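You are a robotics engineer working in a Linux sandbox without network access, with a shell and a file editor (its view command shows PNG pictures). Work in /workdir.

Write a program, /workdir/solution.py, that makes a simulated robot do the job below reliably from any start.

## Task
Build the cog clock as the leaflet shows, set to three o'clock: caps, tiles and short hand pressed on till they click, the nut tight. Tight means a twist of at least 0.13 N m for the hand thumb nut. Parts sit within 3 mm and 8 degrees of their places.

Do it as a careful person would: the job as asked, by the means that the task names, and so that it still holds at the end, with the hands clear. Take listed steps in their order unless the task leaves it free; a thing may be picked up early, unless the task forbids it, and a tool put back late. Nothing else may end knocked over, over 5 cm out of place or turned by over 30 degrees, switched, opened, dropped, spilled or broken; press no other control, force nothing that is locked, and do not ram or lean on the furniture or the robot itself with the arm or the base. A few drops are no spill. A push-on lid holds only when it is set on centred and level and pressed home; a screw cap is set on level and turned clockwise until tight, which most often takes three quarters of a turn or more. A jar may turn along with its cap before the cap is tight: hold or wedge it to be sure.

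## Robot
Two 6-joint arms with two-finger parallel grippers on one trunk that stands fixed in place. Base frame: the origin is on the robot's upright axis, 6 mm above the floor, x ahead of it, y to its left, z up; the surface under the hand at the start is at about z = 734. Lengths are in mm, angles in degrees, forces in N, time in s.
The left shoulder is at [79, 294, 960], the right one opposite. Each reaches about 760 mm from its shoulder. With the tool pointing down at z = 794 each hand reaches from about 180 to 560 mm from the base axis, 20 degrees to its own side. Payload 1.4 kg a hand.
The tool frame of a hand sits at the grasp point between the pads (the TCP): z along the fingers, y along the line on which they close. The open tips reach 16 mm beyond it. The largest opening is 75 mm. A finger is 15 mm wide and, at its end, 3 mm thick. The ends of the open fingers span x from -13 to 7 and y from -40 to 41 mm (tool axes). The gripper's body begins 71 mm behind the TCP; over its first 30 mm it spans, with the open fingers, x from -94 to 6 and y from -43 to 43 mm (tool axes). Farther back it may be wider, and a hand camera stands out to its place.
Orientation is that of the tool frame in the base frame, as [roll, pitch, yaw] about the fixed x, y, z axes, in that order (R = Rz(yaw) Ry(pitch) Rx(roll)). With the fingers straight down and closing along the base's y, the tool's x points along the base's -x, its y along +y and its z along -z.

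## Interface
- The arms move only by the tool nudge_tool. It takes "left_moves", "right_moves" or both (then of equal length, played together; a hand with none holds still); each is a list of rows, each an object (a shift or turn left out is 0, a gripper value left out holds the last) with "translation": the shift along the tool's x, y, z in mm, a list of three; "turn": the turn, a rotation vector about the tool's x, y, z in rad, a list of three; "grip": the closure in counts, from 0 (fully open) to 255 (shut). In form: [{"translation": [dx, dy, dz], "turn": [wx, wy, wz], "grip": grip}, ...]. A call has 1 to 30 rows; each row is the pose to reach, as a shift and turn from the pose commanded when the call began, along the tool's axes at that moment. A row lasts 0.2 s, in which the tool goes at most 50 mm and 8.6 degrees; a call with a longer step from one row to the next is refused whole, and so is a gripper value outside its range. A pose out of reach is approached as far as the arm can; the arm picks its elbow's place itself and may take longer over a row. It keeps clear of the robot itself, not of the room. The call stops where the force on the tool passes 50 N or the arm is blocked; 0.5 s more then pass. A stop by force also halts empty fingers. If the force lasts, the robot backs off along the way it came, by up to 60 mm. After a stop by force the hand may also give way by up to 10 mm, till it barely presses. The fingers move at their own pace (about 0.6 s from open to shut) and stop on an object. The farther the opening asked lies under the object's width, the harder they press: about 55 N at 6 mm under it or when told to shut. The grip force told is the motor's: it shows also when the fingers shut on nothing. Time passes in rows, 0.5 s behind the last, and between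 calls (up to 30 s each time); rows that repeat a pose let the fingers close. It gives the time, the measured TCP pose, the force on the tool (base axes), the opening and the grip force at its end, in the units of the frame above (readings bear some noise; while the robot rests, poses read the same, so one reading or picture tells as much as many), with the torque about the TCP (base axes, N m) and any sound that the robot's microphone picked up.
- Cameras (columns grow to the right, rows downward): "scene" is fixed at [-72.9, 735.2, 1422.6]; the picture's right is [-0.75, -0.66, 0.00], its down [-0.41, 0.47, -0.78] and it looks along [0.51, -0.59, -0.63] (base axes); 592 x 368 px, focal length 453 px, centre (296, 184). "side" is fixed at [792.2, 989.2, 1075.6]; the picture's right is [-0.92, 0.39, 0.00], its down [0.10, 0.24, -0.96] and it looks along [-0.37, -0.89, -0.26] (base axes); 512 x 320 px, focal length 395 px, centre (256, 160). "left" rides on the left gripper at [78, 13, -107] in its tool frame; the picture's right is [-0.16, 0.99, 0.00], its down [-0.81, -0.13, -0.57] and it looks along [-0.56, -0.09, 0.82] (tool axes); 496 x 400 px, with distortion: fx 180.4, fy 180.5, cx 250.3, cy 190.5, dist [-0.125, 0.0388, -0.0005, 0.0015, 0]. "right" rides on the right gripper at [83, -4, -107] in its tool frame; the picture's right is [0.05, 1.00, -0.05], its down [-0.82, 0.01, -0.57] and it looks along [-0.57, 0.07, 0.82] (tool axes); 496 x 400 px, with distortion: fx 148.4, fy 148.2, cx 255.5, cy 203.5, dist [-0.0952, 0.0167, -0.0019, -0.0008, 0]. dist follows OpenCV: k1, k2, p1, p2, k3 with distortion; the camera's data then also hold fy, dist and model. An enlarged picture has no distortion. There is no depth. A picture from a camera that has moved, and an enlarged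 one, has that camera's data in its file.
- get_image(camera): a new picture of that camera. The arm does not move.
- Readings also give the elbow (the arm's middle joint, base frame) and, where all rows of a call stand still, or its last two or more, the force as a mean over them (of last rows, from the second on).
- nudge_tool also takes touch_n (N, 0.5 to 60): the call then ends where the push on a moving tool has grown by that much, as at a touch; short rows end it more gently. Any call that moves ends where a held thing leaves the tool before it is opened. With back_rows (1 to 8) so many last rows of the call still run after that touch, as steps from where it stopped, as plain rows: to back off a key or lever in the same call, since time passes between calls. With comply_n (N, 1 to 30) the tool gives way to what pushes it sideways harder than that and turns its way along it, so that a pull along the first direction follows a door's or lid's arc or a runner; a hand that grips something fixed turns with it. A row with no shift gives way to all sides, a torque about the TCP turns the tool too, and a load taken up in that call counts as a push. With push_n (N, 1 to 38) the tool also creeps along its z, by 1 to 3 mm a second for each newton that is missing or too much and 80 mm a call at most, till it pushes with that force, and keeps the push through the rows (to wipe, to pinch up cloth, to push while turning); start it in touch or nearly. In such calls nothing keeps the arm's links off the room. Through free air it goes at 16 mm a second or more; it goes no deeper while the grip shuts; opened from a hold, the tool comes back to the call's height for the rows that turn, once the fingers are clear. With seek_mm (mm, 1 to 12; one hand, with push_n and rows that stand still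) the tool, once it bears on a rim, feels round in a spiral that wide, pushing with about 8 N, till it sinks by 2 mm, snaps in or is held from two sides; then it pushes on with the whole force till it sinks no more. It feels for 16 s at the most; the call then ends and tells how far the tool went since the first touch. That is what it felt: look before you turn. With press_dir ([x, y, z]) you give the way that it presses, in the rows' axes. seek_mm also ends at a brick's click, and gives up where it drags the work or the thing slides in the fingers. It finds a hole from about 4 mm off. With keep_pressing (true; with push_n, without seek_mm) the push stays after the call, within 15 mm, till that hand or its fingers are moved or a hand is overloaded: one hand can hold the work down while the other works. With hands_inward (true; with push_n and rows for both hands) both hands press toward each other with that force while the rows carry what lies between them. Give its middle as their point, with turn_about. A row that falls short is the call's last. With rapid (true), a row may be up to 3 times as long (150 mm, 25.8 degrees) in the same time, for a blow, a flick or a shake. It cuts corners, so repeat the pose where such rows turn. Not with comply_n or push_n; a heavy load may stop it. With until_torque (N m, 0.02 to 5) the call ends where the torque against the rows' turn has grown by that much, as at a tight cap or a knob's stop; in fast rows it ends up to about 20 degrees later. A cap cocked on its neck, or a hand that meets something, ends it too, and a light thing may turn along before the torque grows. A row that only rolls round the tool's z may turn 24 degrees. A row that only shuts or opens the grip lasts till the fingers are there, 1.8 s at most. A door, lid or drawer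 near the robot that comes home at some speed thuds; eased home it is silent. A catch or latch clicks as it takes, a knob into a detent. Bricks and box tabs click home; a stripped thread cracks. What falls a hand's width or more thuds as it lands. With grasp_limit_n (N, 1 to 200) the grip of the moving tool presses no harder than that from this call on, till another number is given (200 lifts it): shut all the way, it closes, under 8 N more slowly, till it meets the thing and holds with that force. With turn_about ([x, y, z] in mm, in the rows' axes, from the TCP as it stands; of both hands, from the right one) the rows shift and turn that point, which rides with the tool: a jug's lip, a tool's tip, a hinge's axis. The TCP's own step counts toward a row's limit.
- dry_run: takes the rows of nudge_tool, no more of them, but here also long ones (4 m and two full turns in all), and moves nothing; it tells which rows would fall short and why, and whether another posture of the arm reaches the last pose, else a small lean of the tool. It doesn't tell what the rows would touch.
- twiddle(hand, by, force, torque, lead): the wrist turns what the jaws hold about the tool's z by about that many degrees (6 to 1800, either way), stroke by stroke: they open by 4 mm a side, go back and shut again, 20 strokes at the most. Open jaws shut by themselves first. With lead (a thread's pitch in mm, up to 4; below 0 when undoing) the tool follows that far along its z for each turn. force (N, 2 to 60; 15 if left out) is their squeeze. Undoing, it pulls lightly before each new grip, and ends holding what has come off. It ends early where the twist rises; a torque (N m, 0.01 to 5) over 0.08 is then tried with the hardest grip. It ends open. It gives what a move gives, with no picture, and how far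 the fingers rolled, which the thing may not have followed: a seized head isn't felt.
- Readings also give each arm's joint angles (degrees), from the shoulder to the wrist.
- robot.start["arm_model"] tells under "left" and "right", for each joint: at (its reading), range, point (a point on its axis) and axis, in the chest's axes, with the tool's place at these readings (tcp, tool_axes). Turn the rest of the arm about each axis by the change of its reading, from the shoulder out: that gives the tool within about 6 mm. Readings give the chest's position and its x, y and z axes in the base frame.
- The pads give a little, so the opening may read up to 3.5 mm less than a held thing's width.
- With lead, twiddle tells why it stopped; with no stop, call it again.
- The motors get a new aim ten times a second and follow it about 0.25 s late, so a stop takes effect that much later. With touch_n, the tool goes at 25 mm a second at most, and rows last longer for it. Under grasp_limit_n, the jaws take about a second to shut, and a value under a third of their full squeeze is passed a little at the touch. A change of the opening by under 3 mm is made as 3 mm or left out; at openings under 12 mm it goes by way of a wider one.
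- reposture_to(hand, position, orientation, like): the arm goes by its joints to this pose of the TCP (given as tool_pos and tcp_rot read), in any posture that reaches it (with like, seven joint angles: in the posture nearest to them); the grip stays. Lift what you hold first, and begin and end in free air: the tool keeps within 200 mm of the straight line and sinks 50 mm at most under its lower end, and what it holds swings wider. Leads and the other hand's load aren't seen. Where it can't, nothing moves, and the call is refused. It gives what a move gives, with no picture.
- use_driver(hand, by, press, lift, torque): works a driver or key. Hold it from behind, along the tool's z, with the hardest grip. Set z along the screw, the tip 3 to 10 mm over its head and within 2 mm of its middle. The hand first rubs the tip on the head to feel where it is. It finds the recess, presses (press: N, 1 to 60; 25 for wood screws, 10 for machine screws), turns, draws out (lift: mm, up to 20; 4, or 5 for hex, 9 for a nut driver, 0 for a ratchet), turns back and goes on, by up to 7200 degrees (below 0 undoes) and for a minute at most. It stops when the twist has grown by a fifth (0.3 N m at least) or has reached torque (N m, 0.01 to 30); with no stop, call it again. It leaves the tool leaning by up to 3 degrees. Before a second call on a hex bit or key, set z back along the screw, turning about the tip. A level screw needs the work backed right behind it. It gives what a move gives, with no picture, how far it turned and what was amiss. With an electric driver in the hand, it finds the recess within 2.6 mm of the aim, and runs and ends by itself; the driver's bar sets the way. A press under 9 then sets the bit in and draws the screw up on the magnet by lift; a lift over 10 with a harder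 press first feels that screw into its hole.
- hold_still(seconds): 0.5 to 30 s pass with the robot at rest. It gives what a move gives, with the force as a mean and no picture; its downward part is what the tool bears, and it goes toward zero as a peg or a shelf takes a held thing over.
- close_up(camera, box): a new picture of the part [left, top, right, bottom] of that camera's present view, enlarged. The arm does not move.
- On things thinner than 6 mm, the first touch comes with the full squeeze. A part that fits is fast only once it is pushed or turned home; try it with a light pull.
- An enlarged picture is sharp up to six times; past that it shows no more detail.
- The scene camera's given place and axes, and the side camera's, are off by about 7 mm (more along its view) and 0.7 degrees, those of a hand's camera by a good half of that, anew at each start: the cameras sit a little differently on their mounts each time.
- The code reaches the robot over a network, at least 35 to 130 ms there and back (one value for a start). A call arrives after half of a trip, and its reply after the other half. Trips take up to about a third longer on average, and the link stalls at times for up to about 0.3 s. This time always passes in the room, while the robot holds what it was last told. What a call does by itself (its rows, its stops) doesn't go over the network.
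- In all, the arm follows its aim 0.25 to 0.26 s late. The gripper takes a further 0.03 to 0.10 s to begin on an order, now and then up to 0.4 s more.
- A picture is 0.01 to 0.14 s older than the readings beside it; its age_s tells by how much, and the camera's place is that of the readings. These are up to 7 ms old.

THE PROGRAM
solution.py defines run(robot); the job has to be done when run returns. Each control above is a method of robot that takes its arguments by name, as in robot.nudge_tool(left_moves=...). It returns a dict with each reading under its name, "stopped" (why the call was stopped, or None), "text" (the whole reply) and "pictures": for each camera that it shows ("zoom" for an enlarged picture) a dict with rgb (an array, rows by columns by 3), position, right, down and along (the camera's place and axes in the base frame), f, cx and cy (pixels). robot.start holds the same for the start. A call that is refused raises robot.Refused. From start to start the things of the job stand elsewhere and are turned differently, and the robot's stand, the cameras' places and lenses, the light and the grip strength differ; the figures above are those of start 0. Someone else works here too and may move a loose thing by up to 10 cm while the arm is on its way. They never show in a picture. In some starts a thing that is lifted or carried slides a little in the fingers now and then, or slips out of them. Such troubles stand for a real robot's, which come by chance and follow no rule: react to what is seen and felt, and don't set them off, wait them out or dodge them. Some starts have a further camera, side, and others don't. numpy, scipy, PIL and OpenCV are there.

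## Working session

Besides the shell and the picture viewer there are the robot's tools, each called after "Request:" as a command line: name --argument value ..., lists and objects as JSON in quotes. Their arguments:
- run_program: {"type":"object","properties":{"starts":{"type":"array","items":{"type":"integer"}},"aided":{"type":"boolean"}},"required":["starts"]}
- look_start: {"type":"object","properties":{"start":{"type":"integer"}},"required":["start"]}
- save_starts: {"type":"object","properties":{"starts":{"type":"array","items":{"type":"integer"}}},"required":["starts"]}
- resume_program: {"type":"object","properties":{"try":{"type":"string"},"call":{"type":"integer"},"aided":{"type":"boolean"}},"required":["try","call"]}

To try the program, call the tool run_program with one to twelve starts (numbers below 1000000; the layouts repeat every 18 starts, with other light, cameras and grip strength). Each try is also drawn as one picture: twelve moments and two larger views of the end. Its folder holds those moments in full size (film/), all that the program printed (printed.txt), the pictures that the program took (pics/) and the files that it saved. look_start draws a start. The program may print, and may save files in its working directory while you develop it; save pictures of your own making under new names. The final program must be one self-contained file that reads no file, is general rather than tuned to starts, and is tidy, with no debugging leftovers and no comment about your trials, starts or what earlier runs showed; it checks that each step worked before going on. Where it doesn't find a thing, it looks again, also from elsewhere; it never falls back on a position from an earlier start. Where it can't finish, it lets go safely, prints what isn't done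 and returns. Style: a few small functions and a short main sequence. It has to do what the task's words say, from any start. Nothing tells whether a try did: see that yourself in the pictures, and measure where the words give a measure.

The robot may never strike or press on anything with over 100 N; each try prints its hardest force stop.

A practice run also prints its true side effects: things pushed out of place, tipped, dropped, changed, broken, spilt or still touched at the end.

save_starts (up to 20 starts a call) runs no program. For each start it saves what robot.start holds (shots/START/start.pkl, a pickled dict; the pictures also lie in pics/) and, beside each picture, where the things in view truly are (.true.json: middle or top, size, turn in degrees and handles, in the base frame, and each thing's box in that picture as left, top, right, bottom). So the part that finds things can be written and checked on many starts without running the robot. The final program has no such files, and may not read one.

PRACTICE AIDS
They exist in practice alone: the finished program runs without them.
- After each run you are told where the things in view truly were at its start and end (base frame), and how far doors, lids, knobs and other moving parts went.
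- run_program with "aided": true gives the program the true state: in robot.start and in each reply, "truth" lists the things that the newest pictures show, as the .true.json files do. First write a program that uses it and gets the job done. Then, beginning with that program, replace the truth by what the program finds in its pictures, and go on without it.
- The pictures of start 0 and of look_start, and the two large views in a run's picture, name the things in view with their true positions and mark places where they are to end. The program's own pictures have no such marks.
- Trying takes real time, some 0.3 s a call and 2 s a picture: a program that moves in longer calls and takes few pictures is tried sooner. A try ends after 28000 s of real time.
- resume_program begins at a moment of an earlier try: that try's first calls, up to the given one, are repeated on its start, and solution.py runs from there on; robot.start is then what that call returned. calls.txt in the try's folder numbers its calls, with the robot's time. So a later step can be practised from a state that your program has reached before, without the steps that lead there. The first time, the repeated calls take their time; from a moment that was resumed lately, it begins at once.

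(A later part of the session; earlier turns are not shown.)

```bash
cd /workdir && cat src/a_geometry.py src/b_edges.py src/c_kit.py src/d_view.py
```

```text
"""Builds the cog clock: finds each part by its edges, then steers it onto its pin by sight and touch."""
import itertools
import re

import cv2
import numpy as np
from scipy.optimize import least_squares
from scipy.spatial.transform import Rotation

X, Y, Z = np.eye(3)


# ---------------------------------------------------------------- poses (4 x 4, mm and degrees)

def shift(*offset):
    pose = np.eye(4)
    pose[:3, 3] = np.ravel(offset)
    return pose


def turn(vector):
    pose = np.eye(4)
    pose[:3, :3] = cv2.Rodrigues(np.radians(vector))[0]
    return pose


def turn_of(pose):
    return Rotation.from_matrix(pose[:3, :3]).as_rotvec(degrees=True)


def at(position, attitude):
    pose = np.eye(4)
    pose[:3, :3], pose[:3, 3] = attitude[:3, :3], position
    return pose


def inverse(pose):
    return at(-pose[:3, :3].T @ pose[:3, 3], pose.T)


def apply(pose, points):
    return np.asarray(points, float) @ pose[:3, :3].T + pose[:3, 3]


def norm(vectors):
    return np.linalg.norm(vectors, axis=-1)


def unit(vectors):
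    return vectors / (norm(vectors)[..., None] + 1e-12)


def angle(a, b):
    return np.degrees(np.arccos(np.clip(unit(a) @ unit(b), -1, 1)))


def tilt(pose):
    return angle(pose[:3, 2], Z)


def level(pose):
    return at(pose[:3, 3], swing(pose[:3, 2], Z) @ pose)


def swing(a, b):
    """The shortest turn that takes direction a to direction b."""
    axis = np.cross(a, b)
    return turn(unit(axis if norm(axis) > 1e-9 else np.cross(a, [.6, .7, .4])) * angle(a, b))


# ---------------------------------------------------------------- shapes as tables of edge points

# A row holds: point, tangent, the normals of the two faces that meet there, kind, and polarity
# (1 where the picture is brighter on the left of the tangent, -1 where darker, 0 where it may be either).
RIDGE, GROOVE, OUTLINE = 0, 1, 2


def circle(radius=1.0, count=36):
    a = np.linspace(0, 2 * np.pi, count, endpoint=False)
    return radius / np.cos(np.pi / count) * np.c_[np.cos(a), np.sin(a)]


def rounded_box(length, width, radius):
    a = np.radians([q * 90 + d for q in range(4) for d in (0, 30, 60, 90)])
    corners = np.repeat([[1, 1], [-1, 1], [-1, -1], [1, -1]], 4, axis=0)
    return corners * [length / 2 - radius, width / 2 - radius] + radius * np.c_[np.cos(a), np.sin(a)]


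def segment(a, b, normals, kind, polarity=0, step=1.6):
    count = max(1, round(norm(b - a) / step))
    return [[*(a + (b - a) * (i + .5) / count), *unit(b - a), *normals[0], *normals[1], kind, polarity]
            for i in range(count)]


def flat(polygon, z, polarity=0, step=1.6):
    """Edges of a figure on a face that looks up; polygons run anticlockwise."""
    points = np.c_[polygon, np.full(len(polygon), z)]
    return np.array([row for a, b in zip(points, np.roll(points, -1, 0))
                     for row in segment(a, b, (Z, Z), RIDGE, polarity, step)])


def loft(sections, stands=False):
    """Edges of a body given by its sections, (polygon, height) from the foot up."""
    rings = np.array([np.c_[polygon, np.full(len(polygon), z)] for polygon, z in sections])
    after = np.roll(rings, -1, 1)
    walls = unit(np.cross((after - rings)[:-1], np.diff(rings, axis=0)))
    lid = np.tile(Z, (1, rings.shape[1], 1))
    faces = np.concatenate([lid if stands else -lid, walls, lid])
    rows = []
    for level, i in np.ndindex(rings.shape[:2]):
        kind = GROOVE if stands and level == 0 else RIDGE
        rows += segment(rings[level, i], after[level, i], faces[level:level + 2, i], kind)
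        if level:
            rows += segment(rings[level - 1, i], rings[level, i], walls[level - 1, [i - 1, i]], OUTLINE)
    return np.array(rows)


def solid(polygon, profile, stands=False):
    return loft([(np.multiply(polygon, factor), z) for factor, z in profile], stands)


def moved(edges, pose):
    edges = edges.copy()
    edges[:, :12] = (edges[:, :12].reshape(-1, 3) @ pose[:3, :3].T).reshape(-1, 12)
    edges[:, :3] += pose[:3, 3]
    return edges


def behind(points, eye, posts):
    """Which points are hidden from the eye by upright cylinders (x, y, radius, foot, top)."""
    hidden = np.zeros(len(points), bool)
    ray = eye - points + 1e-9
    for x, y, radius, foot, top in posts:
        ends = (np.array([[foot + .2], [top - .2]]) - points[:, 2]) / ray[:, 2]
        first, last = np.clip(ends.min(0), 0, 1), np.clip(ends.max(0), 0, 1)
        offset = points[:, :2] - [x, y]
        nearest = np.clip(-(offset * ray[:, :2]).sum(1) / norm(ray[:, :2]) ** 2, first, last)
        hidden |= (last > first) & (norm(offset + nearest[:, None] * ray[:, :2]) < radius - .2)
    return hidden


class Shape:
    def __init__(self, edges, posts=()):
        self.edges, self.posts = np.vstack(edges), list(posts)

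    def scaled(self, factor):
        return Shape([self.edges * np.r_[[factor] * 3, np.ones(11)]], np.multiply(self.posts, factor))

    def turned_part(self, radius):
        """The edges within the radius that look the same however the shape is turned about its axis."""
        out = norm(self.edges[:, :2])
        return Shape([self.edges[(abs((self.edges[:, :2] * self.edges[:, 3:5]).sum(1)) < .15 * out) & (out < radius)]])

    def visible(self, eye):
        e = self.edges
        view = eye - e[:, :3]
        one, two = (view * e[:, 6:9]).sum(1) > 0, (view * e[:, 9:12]).sum(1) > 0
        e = e[np.choose(e[:, 12].astype(int), [one | two, one & two, one != two])]
        return e[~behind(e[:, :3], eye, self.posts)]


# ---------------------------------------------------------------- the kit, at its nominal size

FACE_HEIGHT, PANEL_RADIUS, MAT_THICKNESS, MAT_BORDER = 28, 120, 11, 8


def polar(radius, angles):
    return np.c_[radius * np.cos(angles), radius * np.sin(angles)]


def on_dial(hour, radius, height=0):
    """A place in the panel's frame: z up from its face, y toward twelve o'clock."""
    return shift(radius * np.sin(hour * np.pi / 6), radius * np.cos(hour * np.pi / 6), height)


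def panel_shape():
    def pin(radius, foot, top):
        return solid(circle(1, 12), [(radius, foot), (radius, top - 1.2), (radius - 1.2, top)], True)

    edges = [flat(circle(114, 120), 0, -1, 9), flat(circle(118, 120), 0, 1, 9), pin(2, 57, 64.6),
             solid(circle(1, 24), [(7, 0), (7, 40)], True), solid(circle(1, 18), [(4.5, 40), (4.5, 47.5)], True)]
    posts = [(0, 0, 7, 0, 40), (0, 0, 4.5, 40, 56), (0, 0, 2, 56, 65)]
    for hour in range(12):
        if hour % 3:
            edges.append(moved(flat(circle(3, 12), 0, 1), on_dial(hour, 100)))
        else:
            edges.append(moved(pin(2.5, 0, 5.8), on_dial(hour, 98)))
            posts.append((*on_dial(hour, 98)[:2, 3], 2.5, 0, 5))
    for hour in range(0, 12, 2):
        place, (collar, top) = on_dial(hour, 50), (1, 11) if hour % 4 else (14, 32)
        edges += [moved(flat(circle(6, 24), collar, 1), place), moved(pin(2.5, collar, top), place)]
        posts += [(*place[:2, 3], 6, 0, collar), (*place[:2, 3], 2.5, collar, top)]
    return Shape(edges, posts)


def cog_shape(teeth, spokes, radius):
    flanks = 2 * np.pi / teeth * np.add.outer(np.arange(teeth), [-.308, -.141, .141, .308]).ravel()
    edges = [flat(polar(radius - np.tile([4, 0, 0, 4], teeth), flanks), 4, step=3),
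             solid(circle(), [(8.9, 4), (8.9, 11.8)], True), flat(circle(2.95, 16), 12.2, -1)]
    half, across = np.pi / spokes, np.linspace(-1, 1, 7)
    for middle in half * np.arange(1, 2 * spokes, 2):
        window = [polar(r, middle + steps * (half - 2 / r))
                  for r, steps in ((radius - 9.1, across), (11.6, across[::-2]))]
        edges.append(flat(np.vstack(window), 4, step=2.5))
    return Shape(edges, [(0, 0, radius, 0, 4), (0, 0, 8.9, 4, 12)])


def strokes(lines, width, z):
    boxes = []
    for a, b in np.array(lines, float):
        side = unit(b - a)[::-1] * [width / 2, -width / 2]
        boxes.append(np.float32([a + side, b + side, b - side, a - side]))
    edges = np.vstack([flat(box, z, -1) for box in boxes])
    return edges[[all(cv2.pointPolygonTest(box, tuple(p), True) < .05 for box in boxes) for p in edges[:, :2]]]


def hole_below(radius):
    return moved(flat(circle(radius, 20), 0), turn(180 * X))


def tile_shape(numeral, length):
    letters = {"I": (3.6, [(0, 0)]), "V": (9, [(0, -3.35), (0, 3.35)]), "X": (9, [(-3.7, 3.7), (3.7, -3.7)])}
    x, lines = -sum(letters[letter][0] for letter in numeral) / 2, []
    for width, legs in map(letters.get, numeral):
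        lines += [[(x + width / 2 + foot, -6), (x + width / 2 + head, 6)] for foot, head in legs]
        x += width
    underline = [[(1.9 - length / 2, -7.4), (length / 2 - 1.9, -7.4)]]
    return Shape([solid(rounded_box(length, 18, 2), [(1, 0), (1, 10)]), hole_below(2.7),
                  strokes(lines, 2.06, 10.4), strokes(underline, 1.28, 10.4)],
                 [(k * (length / 2 - 9), 0, 9, 0, 10) for k in (-1, 1)])


def hand_shape(length, neck, spade, height, hole):
    half = [(neck + 7, spade), (neck, 1.8), (8, 2.8), (-8, 3.5), (-16, 4.1)]
    outline = np.array([(length, 0)] + half + [(x, -y) for x, y in half[::-1]])
    blade = [(x, 0, 1.5, 0, 2) for x in np.arange(-14, length - 2, 6)]
    return Shape([solid(outline, [(1, 0), (1, 2)]), solid(circle(), [(9, 0), (9, height)]), flat(hole, height, -1, 1)],
                 [(0, 0, 9, -1, height)] + blade)


def cap_shape():
    return Shape([solid(circle(), [(8, .5), (8, 9), (5, 11)]), hole_below(2.7)], [(0, 0, 8, 0, 9)])


def nut_shape():
    return Shape([solid(circle(), [(8.6, .8), (8.6, 9.2), (7.8, 10)]), flat(circle(3.05, 16), 10),
                  flat(circle(2.3, 16), 9.3, -1), hole_below(2.5)], [(0, 0, 8.6, .8, 9.2)])


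# ---------------------------------------------------------------- matching shapes to a picture

SPINS = np.array([turn(by * Z) for by in range(0, 360, 2)])
COMPASS = circle(1, 12)[:6]


def camera_pose(picture):
    u, _, v = np.linalg.svd(np.column_stack([picture["right"], picture["down"], picture["along"]]))
    return at(picture["position"], u @ v)


def edge_features(image):
    """Four channels: the doubled direction of colour edges, and the direction in which it gets brighter."""
    image = cv2.GaussianBlur(image, (0, 0), .7)
    light = cv2.GaussianBlur(image.mean(2), (0, 0), 2)[..., None] + 15
    gx, gy = (cv2.Scharr(image, -1, *order) / (32 * light) for order in ((1, 0), (0, 1)))
    doubled = np.dstack([(gx * gx - gy * gy).sum(2), 2 * (gx * gy).sum(2)])
    rising = np.dstack([gx.mean(2), gy.mean(2)])
    floor = .03 ** 2 + .25 * cv2.dilate(norm(doubled), np.ones((5, 5)))
    return np.dstack([doubled / (norm(doubled) + floor)[..., None],
                      rising / np.sqrt(norm(rising) ** 2 + floor / 1.5)[..., None]])


def edge_codes(normals, polarity):
    nx, ny = normals.T
    either = polarity == 0
    return np.c_[either * (nx * nx - ny * ny), either * 2 * nx * ny, polarity * nx, polarity * ny]


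def sample(image, pixels):
    grid = pixels.reshape(len(pixels), -1, 2).astype(np.float32)
    values = cv2.remap(image, grid, None, cv2.INTER_LINEAR, borderMode=cv2.BORDER_REPLICATE)
    return values.reshape(pixels.shape[:-1] + image.shape[2:])


def balanced(support, normals):
    """The support for edge points, averaged so that it is high only if edges of every direction have some."""
    weights = (normals @ COMPASS.T) ** 4
    return ((support @ weights / (weights.sum(0) + 3)).min(-1) + support.mean(-1)) / 2


class View:
    """An enlarged picture, with the camera's pose and a mask of what is clear of the robot's fingers."""

    def __init__(self, picture, pose):
        self.image = picture["rgb"].astype(np.float32)
        self.smooth = cv2.GaussianBlur(self.image, (0, 0), .8)
        self.focal, self.centre = picture["f"], np.array([picture["cx"], picture["cy"]]) - .5
        self.pose = pose
        self.clear = np.pad(np.ones(np.subtract(self.image.shape[:2], 6), np.uint8), 3)
        self.cache = {}

    def project(self, points):
        local = apply(inverse(self.pose), points)
        return local[..., :2] / np.maximum(local[..., 2:], 1) * self.focal + self.centre

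    def rays(self, pixels):
        flat_rays = (np.asarray(pixels) - self.centre) / self.focal
        return np.concatenate([flat_rays, np.ones_like(flat_rays[..., :1])], -1) @ self.pose[:3, :3].T

    def on_level(self, pixels, height):
        rays, eye = self.rays(pixels), self.pose[:3, 3]
        return eye + rays * (height - eye[2]) / np.minimum(rays[..., 2:], -1e-3)

    def depth(self, point):
        return (point - self.pose[:3, 3]) @ self.pose[:3, 2]

    def cover(self, corners):
        hull = cv2.convexHull(np.clip(self.project(corners), -2e4, 2e4).astype(np.int32))
        cv2.fillConvexPoly(self.clear, hull, 0)
        self.cache = {}

    def features(self, shrink, blur):
        if (shrink, blur) not in self.cache:
            image, clear = (cv2.resize(layer, None, fx=1 / shrink, fy=1 / shrink, interpolation=cv2.INTER_AREA)
                            for layer in (self.image, self.clear))
            features = edge_features(image) * clear[..., None]
            self.cache[shrink, blur] = cv2.GaussianBlur(features, (0, 0), blur) if blur else features
        return self.cache[shrink, blur]

    def edges(self, shape, pose, masked=True):
        """The shape's edge points in sight: place, pixel, normal in the picture and polarity."""
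        rows = shape.visible(apply(inverse(pose), self.pose[:3, 3]))
        points = apply(pose, rows[:, :3])
        pixels = self.project(points)
        along = unit(self.project(apply(pose, rows[:, :3] + .01 * rows[:, 3:6])) - pixels)
        keep = sample(self.clear, pixels) > 0 if masked and len(rows) else slice(None)
        return points[keep], pixels[keep], (along[:, ::-1] * [1, -1])[keep], rows[keep, 13]

    def quality(self, shape, pose):
        """How well edges of all directions bear the pose out: about 0 by chance, 0.5 for a good match."""
        _, pixels, normals, polarity = self.edges(shape, pose)
        if len(pixels) < 12:
            return 0.
        shrink = int(np.clip(round(self.focal / self.depth(pose[:3, 3]) / 2.2), 1, 5))
        seen = sample(self.features(shrink, 0), (pixels + .5) / shrink - .5)
        in_sight = len(pixels) / len(self.edges(shape, pose, masked=False)[0])
        return balanced((seen * edge_codes(normals, polarity)).sum(1), normals) * min(in_sight / .55, 1)

    def warmth(self, point):
        """The log of red over blue round about a point."""
        ring = np.vstack([circle(4, 12), circle(6, 12)]) @ self.pose[:3, :2].T
        return np.median(np.log(sample(self.smooth, self.project(point + ring)) + 10) @ [1, 0, -1])

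    def slide(self, shape, pose, reach, grain):
        """Slides the shape across the line of sight, up to reach mm in steps of grain mm: [(score, pose), ...]."""
        depth = self.depth(pose[:3, 3])
        shrink = max(1, round(grain * self.focal / depth))
        features = self.features(shrink, .8)
        _, pixels, normals, polarity = self.edges(shape, pose, masked=False)
        cells = np.round((pixels + .5) / shrink - .5).astype(int)
        room = int(reach * self.focal / depth / shrink) + 1
        keep = ((cells > -room) & (cells < np.add(features.shape[1::-1], room - 1))).all(1)
        if depth < 20 or not keep.any():
            return [(0., pose)]
        low, high = cells[keep].min(0), cells[keep].max(0) + 1
        (x, y), codes = (cells[keep] - low).T, edge_codes(normals, polarity)[keep]
        stamp = np.zeros((*(high - low)[::-1], 4), np.float32)
        np.add.at(stamp, (y, x), codes)
        window = cv2.warpAffine(features, np.c_[np.eye(2), room - low], tuple(map(int, high - low + 2 * room)))
        sums = cv2.matchTemplate(window, stamp, cv2.TM_CCORR).T
        summits = sums == cv2.dilate(sums, np.ones((3, 3)))
        peaks = np.argwhere(summits)[np.argsort(-sums[summits])[:12]]
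        scores = balanced((window[y + peaks[:, 1:], x + peaks[:, :1]] * codes).sum(2), normals[keep]) * keep.mean()
        steps = (peaks - room) * shrink * depth / self.focal @ self.pose[:3, :2].T
        return [(scores[best], shift(steps[best]) @ pose) for best in np.argsort(-scores)[:4]]

    def spin(self, shape, pose):
        """The pose, turned about the shape's own axis to where it matches best."""
        rows = shape.edges[shape.edges[:, 11] > .99]
        ends = [self.project(apply(pose, points @ SPINS[:, :3, :3].transpose(0, 2, 1)))
                for points in (rows[:, :3], rows[:, :3] + .01 * rows[:, 3:6])]
        normals = (unit(ends[1] - ends[0])[..., ::-1] * [1, -1]).reshape(-1, 2)
        shrink = max(1, round(.7 * self.focal / self.depth(pose[:3, 3])))
        seen = sample(self.features(shrink, .8), (ends[0] + .5) / shrink - .5)
        scores = (seen * edge_codes(normals, np.tile(rows[:, 13], len(SPINS))).reshape(seen.shape)).sum((1, 2))
        return pose @ SPINS[scores.argmax()]

    def offsets(self, shape, pose, reach):
        """Distances (px) from the shape's edges to the picture's, their weights and their slopes by the pose."""
        points, pixels, normals, polarity = self.edges(shape, pose)
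        if len(points) == 0:
            return np.zeros(0), np.zeros(0), np.zeros((0, 6))
        steps = np.arange(-reach - 1, reach + 1.01, .5)
        lines = pixels[:, None] + steps[:, None] * normals[:, None]
        along = normals[:, None, ::-1] * [1.2, -1.2]
        profile = sum(sample(self.smooth, lines + k * along) for k in (-1, 0, 1)) / 3
        change, steps = profile[:, 2:] - profile[:, :-2], steps[1:-1]
        strength = norm(change) / (profile.mean((1, 2))[:, None] + 20) * (change.sum(2) * polarity[:, None] >= 0)
        before, here, after = strength[:, :-2], strength[:, 1:-1], strength[:, 2:]
        merit = ((here > before) & (here >= after)) * np.sqrt(here) * np.exp(-(steps[1:-1] / reach) ** 2)
        best = np.arange(len(points)), merit.argmax(1)
        found = merit[best] > 0
        bend = np.minimum(before[best] - 2 * here[best] + after[best], -1e-9)
        offset = steps[1:-1][best[1]] + found * .25 * (before[best] - after[best]) / bend
        weight = found * np.clip(here[best] / .1, 0, 1) / (1 + (2 * offset / reach) ** 2) ** 2
        local = apply(inverse(self.pose), points)
        slope = np.c_[normals, -(normals * local[:, :2]).sum(1) / local[:, 2]] * self.focal / local[:, 2:]
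        slope = slope @ self.pose[:3, :3].T
        return offset, weight, np.c_[np.radians(np.cross(points - pose[:3, 3], slope)), slope]


def fit(views, shape, pose, doubt, reaches=(8, 5, 3, 2)):
    """Draws the shape onto the pictures' edges; doubt is how far off its tilt, turn and place may be."""
    expected, prior = pose, np.repeat(doubt, (2, 1, 3)) ** -2.
    for reach in reaches:
        for _ in range(5):
            offset, weight, slope = map(np.concatenate, zip(*(view.offsets(shape, pose, reach) for view in views)))
            weight = weight * 2 / reach ** 2
            back = np.r_[turn_of(expected @ inverse(pose)), expected[:3, 3] - pose[:3, 3]]
            step = np.linalg.solve(slope.T @ (slope * weight[:, None]) + np.diag(prior),
                                   slope.T @ (weight * offset) + prior * back)
            pose = at(pose[:3, 3] + step[3:], turn(step[:3]) @ pose)
            if np.all(abs(slope @ step) < reach / 15):
                break
    return pose


def match(view, shape, guesses, reach, doubt=(8, 8, 10), grain=.8, tries=3):
    """The best fit near any of the guessed poses: (quality, pose)."""
    slid = sorted((hit for guess in guesses for hit in view.slide(shape, guess, reach, grain)), key=lambda hit: -hit[0])
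    fitted = [fit([view], shape, pose, doubt) for _, pose in slid[:tries]]
    return max(((view.quality(shape, pose), pose) for pose in fitted), key=lambda hit: hit[0])


def fit_rim(view, pose, radius, span):
    """Moves a rough pose of the panel so that its brass rim lies on the ring that the picture shows."""
    a, radii = np.radians(np.arange(0, 360, 3)), radius + np.arange(-span, span, .7)
    pixels = view.project(apply(pose, radii[:, None] * np.c_[np.cos(a), np.sin(a), 0 * a][:, None]))
    colour = np.log(sample(view.smooth, pixels) + 10)
    rise = colour[:, 4:] - colour[:, :-4]
    brass = np.clip(rise[..., 0], 0, 1) * (rise[..., 0] - rise[..., 2]) * sample(view.clear, pixels[:, 2:-2])
    rows = np.flatnonzero(brass.max(1) > .03)
    if len(rows) < 20:
        return pose
    columns, a = brass[rows].argmax(1) + 2, a[rows]
    waves = np.c_[1 + 0 * a, np.cos(a), np.sin(a), np.cos(2 * a), np.sin(2 * a)]
    draws = np.random.default_rng(0).integers(len(rows), size=(300, 6))
    ovals = (np.linalg.pinv(waves[draws]) @ radii[columns][draws][..., None])[..., 0]
    close = abs(ovals @ waves.T - radii[columns]) < 2
    rays, eye = view.rays(pixels[rows, columns][close[close.sum(1).argmax()]]), view.pose[:3, 3]

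    def misfit(change):
        back = inverse(pose @ at(change[3:], turn(change[:3])))
        origin, directions = apply(back, eye), rays @ back[:3, :3].T
        hits = origin - directions * origin[2] / directions[:, 2:]
        return np.r_[norm(hits) - radius, change * np.repeat([.15, .02], 3)]

    change = least_squares(misfit, np.zeros(6), loss="soft_l1").x
    return pose @ at(change[3:], turn(change[:3]))
```

```bash
cd /workdir && cat src/e_linkage.py src/f_hand.py src/g_bench.py src/h_arm.py
```

```text
# ---------------------------------------------------------------- the arms

DOWN = np.diag([-1., 1, -1, 1])


def tool_attitude(heading, lean=0):
    """Fingers down, the camera on the side away from the heading; lean tips the fingers along the heading."""
    return turn(heading * Z) @ turn(-lean * Y) @ DOWN


class Linkage:
    """Forward and inverse kinematics of an arm's six joints."""

    HOME = np.array([0., 0, 90, 90, 90, 0])

    def __init__(self, model, chest):
        used = [0, 1, 3, 4, 5, 6]
        self.low, self.high = np.array(model["range"])[used].T
        self.zero, self.axes = np.array(model["at"])[used], unit(np.array(model["axis"])[used])
        self.points = np.array(model["point"])[used] + chest
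        attitude = Rotation.from_matrix(np.transpose(model["tool_axes"])).as_matrix()
        self.tool = at(np.add(model["tcp"], chest), attitude)
        links = self.links(self.HOME)
        self.points = np.array([apply(link, point) for link, point in zip(links, self.points)])
        self.axes = np.array([link[:3, :3] @ axis for link, axis in zip(links, self.axes)]).round()
        self.tool, self.zero = links[-1] @ self.tool, self.HOME
        self.wrist = np.r_[self.points[5, :2], self.points[4, 2], 1]

    def links(self, angles):
        turns = [shift(point) @ turn(axis * change) @ shift(-point)
                 for point, axis, change in zip(self.points, self.axes, angles - self.zero)]
        return list(itertools.accumulate(turns, np.matmul))

    def forward(self, angles):
        return self.links(angles)[-1] @ self.tool

    def torques(self, angles, point, force):
        """What the joints bear (N m) when the hand pushes with this force at this point."""
        return np.array([link[:3, :3] @ axis @ np.cross(point - apply(link, origin), force) / 1000
                         for link, origin, axis in zip(self.links(angles), self.points, self.axes)])

    def heading(self, point):
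        x, y = point[:2] - self.points[0, :2]
        return np.degrees(np.arctan2(y, x))

    def solve(self, poses):
        """Joint angles for a stack of tool poses, and the degrees left to the nearest limit (< 0: out of reach)."""
        base, shoulder, elbow, pitch = self.points[:4]
        change = poses @ inverse(self.tool)
        wrist = (change @ self.wrist)[:, :3] - base
        out = norm(wrist[:, :2])
        heading = np.arctan2(wrist[:, 1], wrist[:, 0]) - (self.wrist[1] - base[1]) / out
        attitude = Rotation.from_rotvec(np.outer(-heading, Z)) * Rotation.from_matrix(change[:, :3, :3])
        slope, sway, roll = attitude.as_euler("YXZ").T

        def planar(vector):
            return vector[0] - 1j * vector[2]

        upper, fore, hand = planar(elbow - shoulder), planar(pitch - elbow), planar(self.wrist[:3] - pitch)
        span = out - 1j * wrist[:, 2] - planar(shoulder - base) - hand * np.exp(1j * slope)
        cosine = (abs(span) ** 2 - abs(upper) ** 2 - abs(fore) ** 2) / (2 * abs(upper * fore))
        bend = np.arccos(np.clip(cosine, -1, 1))
        fold = bend - np.angle(fore / upper)
        lift = np.angle(span / (upper + fore * np.exp(1j * fold)))
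        angles = self.HOME + self.axes.sum(1) * np.degrees(np.c_[heading, lift, fold, slope - lift - fold, sway, roll])
        stretch = np.where(cosine < 1, np.degrees(bend) - 8, -8 - 100 * (cosine - 1))
        return angles, np.minimum(np.minimum(angles - self.low, self.high - angles).min(1), stretch)

    def angles(self, pose):
        return self.solve(pose[None])[0][0]


# ---------------------------------------------------------------- the gripper, in its tool frame

WIDEST, FINGERTIP = 75, 16
PLAY = 12  # how much wider than a part the jaws stand when they come for it or leave it
FINGER = [(-71, -94, 6, 20), (-55, -94, 6, 20), (-45, -58, 6, 20), (-35, -41, 6, 16.8), (-12.6, -26.4, 6, 7.45),
          (14.5, -8.8, 6, 2.54), (16, -7.86, 4.5, 1.54)]  # sections: z, from x, to x, thickness


def finger_sections(opening, side):
    inner = opening / 2 + .2
    return [(np.array([(back, inner), (front, inner), (front, inner + thick), (back, inner + min(thick, 5))])[::side]
             * [1, side], z) for z, back, front, thick in FINGER]


def fingers_shape(opening):
    edges = np.vstack([loft(finger_sections(opening, side)[3:]) for side in (1, -1)])
    edges[:, 12] = OUTLINE
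    return Shape([edges[edges[:, 2] > -34]])


def block(low, high):
    (x0, y0, z0), (x1, y1, z1) = low, high
    return np.array([(x, y, z) for z in (z0, z1) for x, y in ((x0, y0), (x1, y0), (x1, y1), (x0, y1))], float)


def gripper_blocks(opening):
    """The fingers and their housing, as blocks of eight corners."""
    rings = [[np.c_[polygon, [z] * 4] for polygon, z in finger_sections(opening, side)] for side in (1, -1)]
    return [np.vstack(pair) for finger in rings for pair in zip(finger, finger[1:])] + [
        block((-94, -45, -130), (6, 45, -71))]


def skin(corners, step):
    """Points all over the faces of a block."""
    cube = corners[[0, 1, 3, 2, 4, 5, 7, 6]].reshape(2, 2, 2, 3)
    shares = [np.linspace([1, 0], [0, 1], int(norm(np.diff(cube, axis=k)).max() / step) + 2) for k in range(3)]
    points = np.einsum("ai,bj,ck,ijkn->abcn", *shares, cube)
    return points[np.pad(np.zeros(np.subtract(points.shape[:3], 2), bool), 1, constant_values=True)]


def hand_points(opening, mount):
    camera = apply(mount, block((-15, -15, -33), (15, 15, 0)))
    rod, wrist = block((0, -8, -128), (85, 8, -112)), block((-84, -40, -280), (-4, 40, -130))
    return np.vstack([skin(corners, 4 if corners[:, 2].min() > -40 else 9)
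                      for corners in gripper_blocks(opening) + [camera, rod]] + [skin(wrist, 25)])


# ---------------------------------------------------------------- what stands on the bench

NOMINAL_PANEL = panel_shape()
WARMTH = {"teal": -.55, "silver": 0, "copper": .95, "blue": -.65, "red": .8, "gold": .7,
          "cap": .8, "tile": .12, "short": .1, "long": .1, "nut": .65}


class Part:
    """A piece of the kit. Its frame lies at the foot of its hole; pose is None while its place is not known."""

    def __init__(self, name, kind, shape, seat, pin_top, sides, height, scale):
        self.name, self.kind, self.shape = name, kind, shape.scaled(scale)
        self.seat, self.pin = at(seat[:3, 3] * scale, seat), (pin_top - seat[2, 3]) * scale
        self.sides, self.middle = np.multiply(sides, scale), height * scale / 2 * Z
        self.collar = 4.3 if kind == "cog" else 2.1  # the height of the fingertips over its foot
        self.points = np.vstack([self.shape.edges[::2, :3], self.shape.edges[1::4, :3] * [1, 1, 0]])
        self.radius, self.warmth = norm(self.points[:, :2]).max(), WARMTH[name.split()[0]]
        self.hub = self.shape.turned_part(21 if kind == "cog" else 10) if kind in ("cog", "hand") else None
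        self.round = kind in ("cog", "cap", "nut")
        self.clicks = kind in ("cap", "tile") or name == "short hand"
        self.pose, self.trust, self.last_seen, self.done = None, 0, None, False
        self.missed = []  # poses of the tool in which the fingers shut on nothing

    def lose(self, pose):
        self.pose, self.trust, self.last_seen, self.done = None, 0, apply(pose, self.middle), False


def kit(scale):
    """The parts in the leaflet's order, with the sides and heights between which the fingers can take them."""
    cogs = [("teal", 6, 16, 6, 28), ("silver", 2, 24, 4, 27.5), ("copper", 10, 20, 5, 29),
            ("blue", 4, 22, 5, 27), ("red", 8, 14, 3, 26.5), ("gold", 12, 18, 6, 29)]
    tiles = [("IX", 9, 27), ("VI", 6, 24), ("III", 3, 21), ("XII", 12, 30)]
    rows = [(f"{colour} cog", "cog", cog_shape(*form), on_dial(hour, 50, 1 if hour % 4 else 14),
             11 if hour % 4 else 32, (18, 18), 12) for colour, hour, *form in cogs]
    rows += [(f"cap at {hour}", "cap", cap_shape(), on_dial(hour, 50, 26), 32, (16, 16), 11) for hour in (4, 8, 12)]
    rows += [(f"tile {numeral}", "tile", tile_shape(numeral, length), on_dial(hour, 98), 6, (length, 18), 10)
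             for numeral, hour, length in tiles]
    rows += [("short hand", "hand", hand_shape(60.3, 36.2, 7, 9, circle(4.9)), shift(0, 0, 40), 65, (18, 18), 9),
             ("long hand", "hand", hand_shape(86.3, 62.2, 5, 8, rounded_box(8, 5.54, .01)),
              shift(0, 0, 49) @ turn(90 * Z), 65, (18, 18), 8),
             ("nut", "nut", nut_shape(), shift(0, 0, 57), 65, (17, 17), 10)]
    return [Part(*row, scale) for row in rows]


class Bench:
    """The panel's pose, the parts, and a map of how high things stand."""

    CELL, CORNER, CELLS = 1.5, np.array([140, -560]), (520, 820)

    def __init__(self):
        self.panel, self.scale, self.shape, self.parts = None, 1., NOMINAL_PANEL, []
        self.mat_pose, self.mat = None, np.array([[-370., -160], [370, 150]])

    def set_out(self, panel, scale):
        self.panel, self.scale, self.mat_pose = panel, scale, panel @ shift(-FACE_HEIGHT * scale * Z)
        self.shape, self.parts = NOMINAL_PANEL.scaled(scale), kit(scale)

    def move_panel(self, pose):
        self.panel = pose
        for part in self.parts:
            if part.done:
                part.pose = pose @ part.seat

    def cells(self, points):
        return np.clip((points[..., :2] - self.CORNER) / self.CELL, 0, np.subtract(self.CELLS, 1)).round().astype(int)

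    def local(self, points):
        return (points[..., :2] - self.mat_pose[:2, 3]) @ self.mat_pose[:2, :2]

    def inset(self, points):
        """How far the points lie within the mat's edge."""
        local = self.local(points)
        return np.minimum(local - self.mat[0], self.mat[1] - local).min(-1)

    def ground(self, points):
        return self.mat_pose[2, 3] - MAT_THICKNESS * (self.inset(points) < 0)

    def dial(self):
        """The panel's shape, as far as the parts on it leave it in sight."""
        posts = [(*apply(part.seat, (x, y, 0))[:2], radius, foot + part.seat[2, 3], top + part.seat[2, 3])
                 for part in self.parts if part.done for x, y, radius, foot, top in part.shape.posts]
        return Shape([self.shape.edges], self.shape.posts + posts)

    def relief(self, margin, without=None):
        """Heights over a grid of the bench, with the leaflet and the robot's shelf, all widened by the margin."""
        if self.panel is None:
            return np.zeros(self.CELLS, np.float32)
        places = np.moveaxis(np.indices(self.CELLS), 0, -1) * self.CELL + self.CORNER
        heights = np.float32(self.ground(places) + np.clip((self.local(places)[..., 1] - 240) * 2.4, 0, 300))
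        heights[places[..., 0] < 170] = 895
        for thing, pose in [(self, self.panel)] + [(part, part.pose) for part in self.parts if part is not without]:
            posts = thing.shape.posts + [(0, 0, PANEL_RADIUS * self.scale, 0, 0)] * (thing is self)
            for x, y, radius, foot, top in posts if pose is not None else []:
                ends = apply(pose, [(x, y, foot), (x, y, top)])
                (i, j), (k, m) = self.cells(ends.mean(0) + [[-radius - 2], [radius + 2]])
                inside = norm(places[i:k, j:m] - ends.mean(0)[:2]) < radius + .5
                summit = ends[:, 2].max() + radius * norm(pose[:2, 2])
                heights[i:k, j:m] = np.maximum(heights[i:k, j:m], inside * summit)
        width = 2 * round(margin / self.CELL) + 1
        return cv2.dilate(heights, cv2.getStructuringElement(cv2.MORPH_ELLIPSE, (width, width)))

    def headroom(self, relief, points, poses):
        """For each of the poses, the least height of the points over the relief."""
        if len(poses) > 100:
            return np.concatenate([self.headroom(relief, points, half) for half in np.array_split(poses, 2)])
        placed = np.float32(points) @ np.float32(poses[:, :3, :3].transpose(0, 2, 1)) + poses[:, None, :3, 3]
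        cells = self.cells(placed)
        return (placed[..., 2] - relief[cells[..., 0], cells[..., 1]]).min(1)


# ---------------------------------------------------------------- moving and looking

class Setback(Exception):
    """A step did not work out; it may be tried again."""


def between(a, b, share):
    return at(a[:3, 3] + share * (b[:3, 3] - a[:3, 3]), turn(share * turn_of(b @ inverse(a))) @ a)


def paced(poses, stride, sweep=7.5):
    """Even steps of at most stride mm and sweep degrees along a line of poses, without its first."""
    costs = [max(norm(b[:3, 3] - a[:3, 3]) / stride, norm(turn_of(b @ inverse(a))) / sweep, 1e-6)
             for a, b in zip(poses, poses[1:])]
    total = np.r_[0, np.cumsum(costs)]
    marks = np.interp(np.linspace(0, total[-1], int(total[-1]) + 2)[1:-1], total, range(len(poses)))
    return [between(poses[int(mark)], poses[int(mark) + 1], mark % 1) for mark in marks] + [poses[-1]]


class Arm:
    """One arm. Its poses are true ones: the motors' readings with the joints' offsets added."""

    LAG = np.array([.2, .5, .45, .7, .7, .8])  # degrees by which friction holds each joint back
    GIVE = np.degrees(1 / np.array([300, 330, 400, 28, 28, 28]))  # degrees for each N m

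    def __init__(self, robot, side, bench):
        self.robot, self.side, self.bench = robot, side, bench
        self.linkage = Linkage(robot.start["arm_model"][side], robot.start["chest position"])
        self.lens, self.offsets = robot.start["pictures"][side], np.zeros(6)
        self.partner, self.parked, self.clicked = None, False, False
        self.note(robot.start)
        self.order, self.order_known, self.jaws = self.reading, False, WIDEST
        self.bracket = self.mount = inverse(self.reading) @ camera_pose(self.lens)
        self.part, self.hold = None, None

    def note(self, reply):
        attitude = Rotation.from_euler("xyz", reply[f"{self.side}_tcp_rot"], degrees=True).as_matrix()
        self.reading, self.opening = at(reply[f"{self.side}_tool_pos"], attitude), reply[f"{self.side}_opening"]
        self.force, self.reply = np.array(reply[f"{self.side}_contact_force"]), reply
        self.listen(reply)

    def twist(self, point):
        """The torque on the hand (N m) about the upright through a point."""
        return self.reply[f"{self.side}_wrist_torque"][2] + np.cross(self.pose[:3, 3] - point, self.force)[2] / 1000

    def listen(self, reply):
        self.clicked |= bool(re.search("heard:.*(snap|click)", reply.get("text") or ""))

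    def offset(self, pose, sign=1):
        return self.linkage.forward(self.linkage.angles(pose) + sign * self.offsets)

    @property
    def pose(self):
        return self.offset(self.reading)

    @property
    def aim(self):
        return self.offset(self.order)

    def play(self, poses, jaws=None, **options):
        """Goes through the poses, one to a row where the steps allow it."""
        self.jaws = self.jaws if jaws is None else jaws
        marks = [self.order] + [self.offset(self.within_reach(pose), -1) for pose in poses]
        orders = [order for pair in zip(marks, marks[1:]) for order in paced(pair, 48, 8.3)]
        for first in range(0, len(orders), 30):
            steps = inverse(self.order) @ orders[first:first + 30]
            rows = [{"translation": step[:3, 3].tolist(), "turn": np.radians(turn_of(step)).tolist(),
                     "grip": round(255 * (1 - self.jaws / WIDEST))} for step in steps]
            self.note(self.robot.nudge_tool(**{f"{self.side}_moves": rows}, **options))
            self.order = orders[first + len(rows) - 1]
            if self.reply["stopped"] or "out of reach" in self.reply["text"]:
                self.order, self.order_known = self.reading, False
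                break

    def grip(self, jaws, **options):
        self.play([self.aim] * 2, jaws, **options)

    def glide(self, pose, stride=10):
        self.play(paced([self.aim, pose], stride))

    def creep(self, pose):
        """Makes up for what the fingertips fall short of the pose."""
        for _ in range(3):
            error = apply(pose, FINGERTIP * Z) - apply(self.pose, FINGERTIP * Z)
            if norm(error) < 1:
                break
            self.glide(shift(np.clip(error, -2.5, 2.5)) @ self.aim)

    def shaken(self, pose):
        """A dying shake about the pose, which frees the joints of their friction."""
        angles = self.linkage.angles(pose)
        sizes = np.linspace(1.8, .5, 8) * (-1) ** np.arange(8)
        return [self.linkage.forward(angles + size * self.LAG) for size in sizes] + [pose]

    def stirred(self, start, end):
        """A way between two poses on which the wrist makes the fingertips circle by a few millimetres."""
        return [self.linkage.forward(self.linkage.angles(self.within_reach(between(start, end, row / 10)))
                                     + 1.7 * self.LAG * [0, 0, 0, np.cos(1.4 * row), np.sin(1.4 * row), 0])
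                for row in range(11)] + [end]

    def loaded(self, pose, force):
        """The pose to order so that the fingertips, held back at this pose, push straight down with the force."""
        angles = self.linkage.angles(pose)
        torques = self.linkage.torques(angles, apply(pose, FINGERTIP * Z), -force * Z)
        return self.linkage.forward(angles + self.GIVE * torques)

    def within_reach(self, pose):
        """The pose, leant outward about the fingertips as far as it takes to reach it."""
        axis, tip = turn(self.linkage.heading(pose[:3, 3]) * Z)[:3, 1], apply(pose, FINGERTIP * Z)
        for lean in range(60):
            leant = shift(tip) @ turn(-lean * axis) @ shift(-tip) @ pose
            if self.linkage.solve(leant[None])[1][0] > 0:
                return leant
        raise Setback(f"the {self.side} arm cannot reach there")

    def anchor(self):
        """Orders the present pose outright, since rows count from the last order and a stop leaves it unknown."""
        attitude = Rotation.from_matrix(self.order[:3, :3]).as_euler("xyz", degrees=True)
        self.note(self.robot.reposture_to(hand=self.side, position=self.order[:3, 3].tolist(),
                                          orientation=attitude.tolist(),
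                                          like=list(self.reply[f"{self.side}_joint angles"])))
        self.order_known = True

    def park(self):
        if not self.parked:
            self.cross(at(self.linkage.points[0] * [1, 1.2, 0] + [250, 0, 980], tool_attitude(0)))
            self.parked = True

    def travel(self, goal, **options):
        self.partner.park()
        self.parked = False
        self.cross(goal, **options)

    def cross(self, goal, jaws=None, settle=False):
        """Goes up, across and down to the goal, no higher than it takes to clear everything."""
        start, bench = self.aim, self.bench
        line = np.array([self.linkage.forward(angles) for angles in
                         np.linspace(self.linkage.angles(start), self.linkage.angles(goal), 50)])
        points = hand_points(max(self.opening, jaws or 0), self.mount)
        if self.part:
            points = np.vstack([points, apply(self.hold, self.part.points)])
        room = bench.headroom(bench.relief(14, self.part), points, line)
        heights = line[:, 2, 3] + np.maximum(16 - room, 0)
        line[:, 2, 3] = np.minimum(np.maximum.accumulate(heights), np.maximum.accumulate(heights[::-1])[::-1])
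        up, across, down = ([self.within_reach(pose) for pose in leg] for leg in
                            (paced([start, line[0]], 5), line, paced([line[-1], goal], 5)))
        rows = paced([start] + up, 20) + up[-1:]
        if not self.order_known:
            self.play(rows)
            self.anchor()
            rows = []
        rows += paced(across, 30) + across[-1:] + paced(across[-1:] + down, 15)
        self.play(rows + (self.shaken(rows[-1]) if settle else rows[-1:]), jaws)
        if self.reply["stopped"]:
            raise Setback(self.reply["stopped"])

    def look(self, centre, radius):
        """An enlarged picture of what lies within the radius of a point."""
        lens, middle = self.lens, apply(inverse(self.pose @ self.mount), centre)
        rim = middle + radius * np.array([X, -X, .8 * Y, -.8 * Y])
        rays = np.c_[np.clip(rim[:, :2] / max(middle[2], 1), -1.8, 1.8), np.ones(4)]
        matrix = np.array([[lens["f"], 0, lens["cx"]], [0, lens["fy"], lens["cy"]], [0, 0, 1]])
        pixels = cv2.projectPoints(rays, np.zeros(3), np.zeros(3), matrix, np.array(lens["dist"]))[0][:, 0]
        low, high = np.clip([pixels.min(0), pixels.max(0)], 0, lens["rgb"].shape[1::-1]).round()
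        if min(high - low) < 12:
            raise Setback("the place is out of the camera's sight")
        reply = self.robot.close_up(camera=self.side, box=np.r_[low, high].tolist())
        self.listen(reply)
        picture = reply["pictures"]["zoom"]
        tool = self.offset(camera_pose(picture) @ inverse(self.bracket))
        view = View(picture, tool @ self.mount)
        for corners in gripper_blocks(self.opening):
            view.cover(apply(tool, corners + .7 * np.sign(corners - corners.mean(0))))
        return view

    def viewpoints(self, centre, distance):
        """Poses from which the camera sees the point past the fingertips, the most upright first."""
        heading = self.linkage.heading(centre)
        choices = sorted(itertools.product(range(-10, 61, 5), (0, -20, 20), (0, -40, 40, -80, 80)),
                         key=lambda c: abs(c[0]) + abs(c[1]) + abs(c[2]) / 4)
        sight = self.mount[:3, 3] + distance * unit(np.array([-.17, 0, 1]))
        poses = np.array([shift(centre) @ tool_attitude(heading, lean) @ turn(sway * X) @ turn(roll * Z) @ shift(-sight)
                          for lean, sway, roll in choices])
        poses = poses[self.linkage.solve(poses)[1] > 8]
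        return poses[self.bench.headroom(self.bench.relief(14), hand_points(WIDEST, self.mount), poses) > 25]
```

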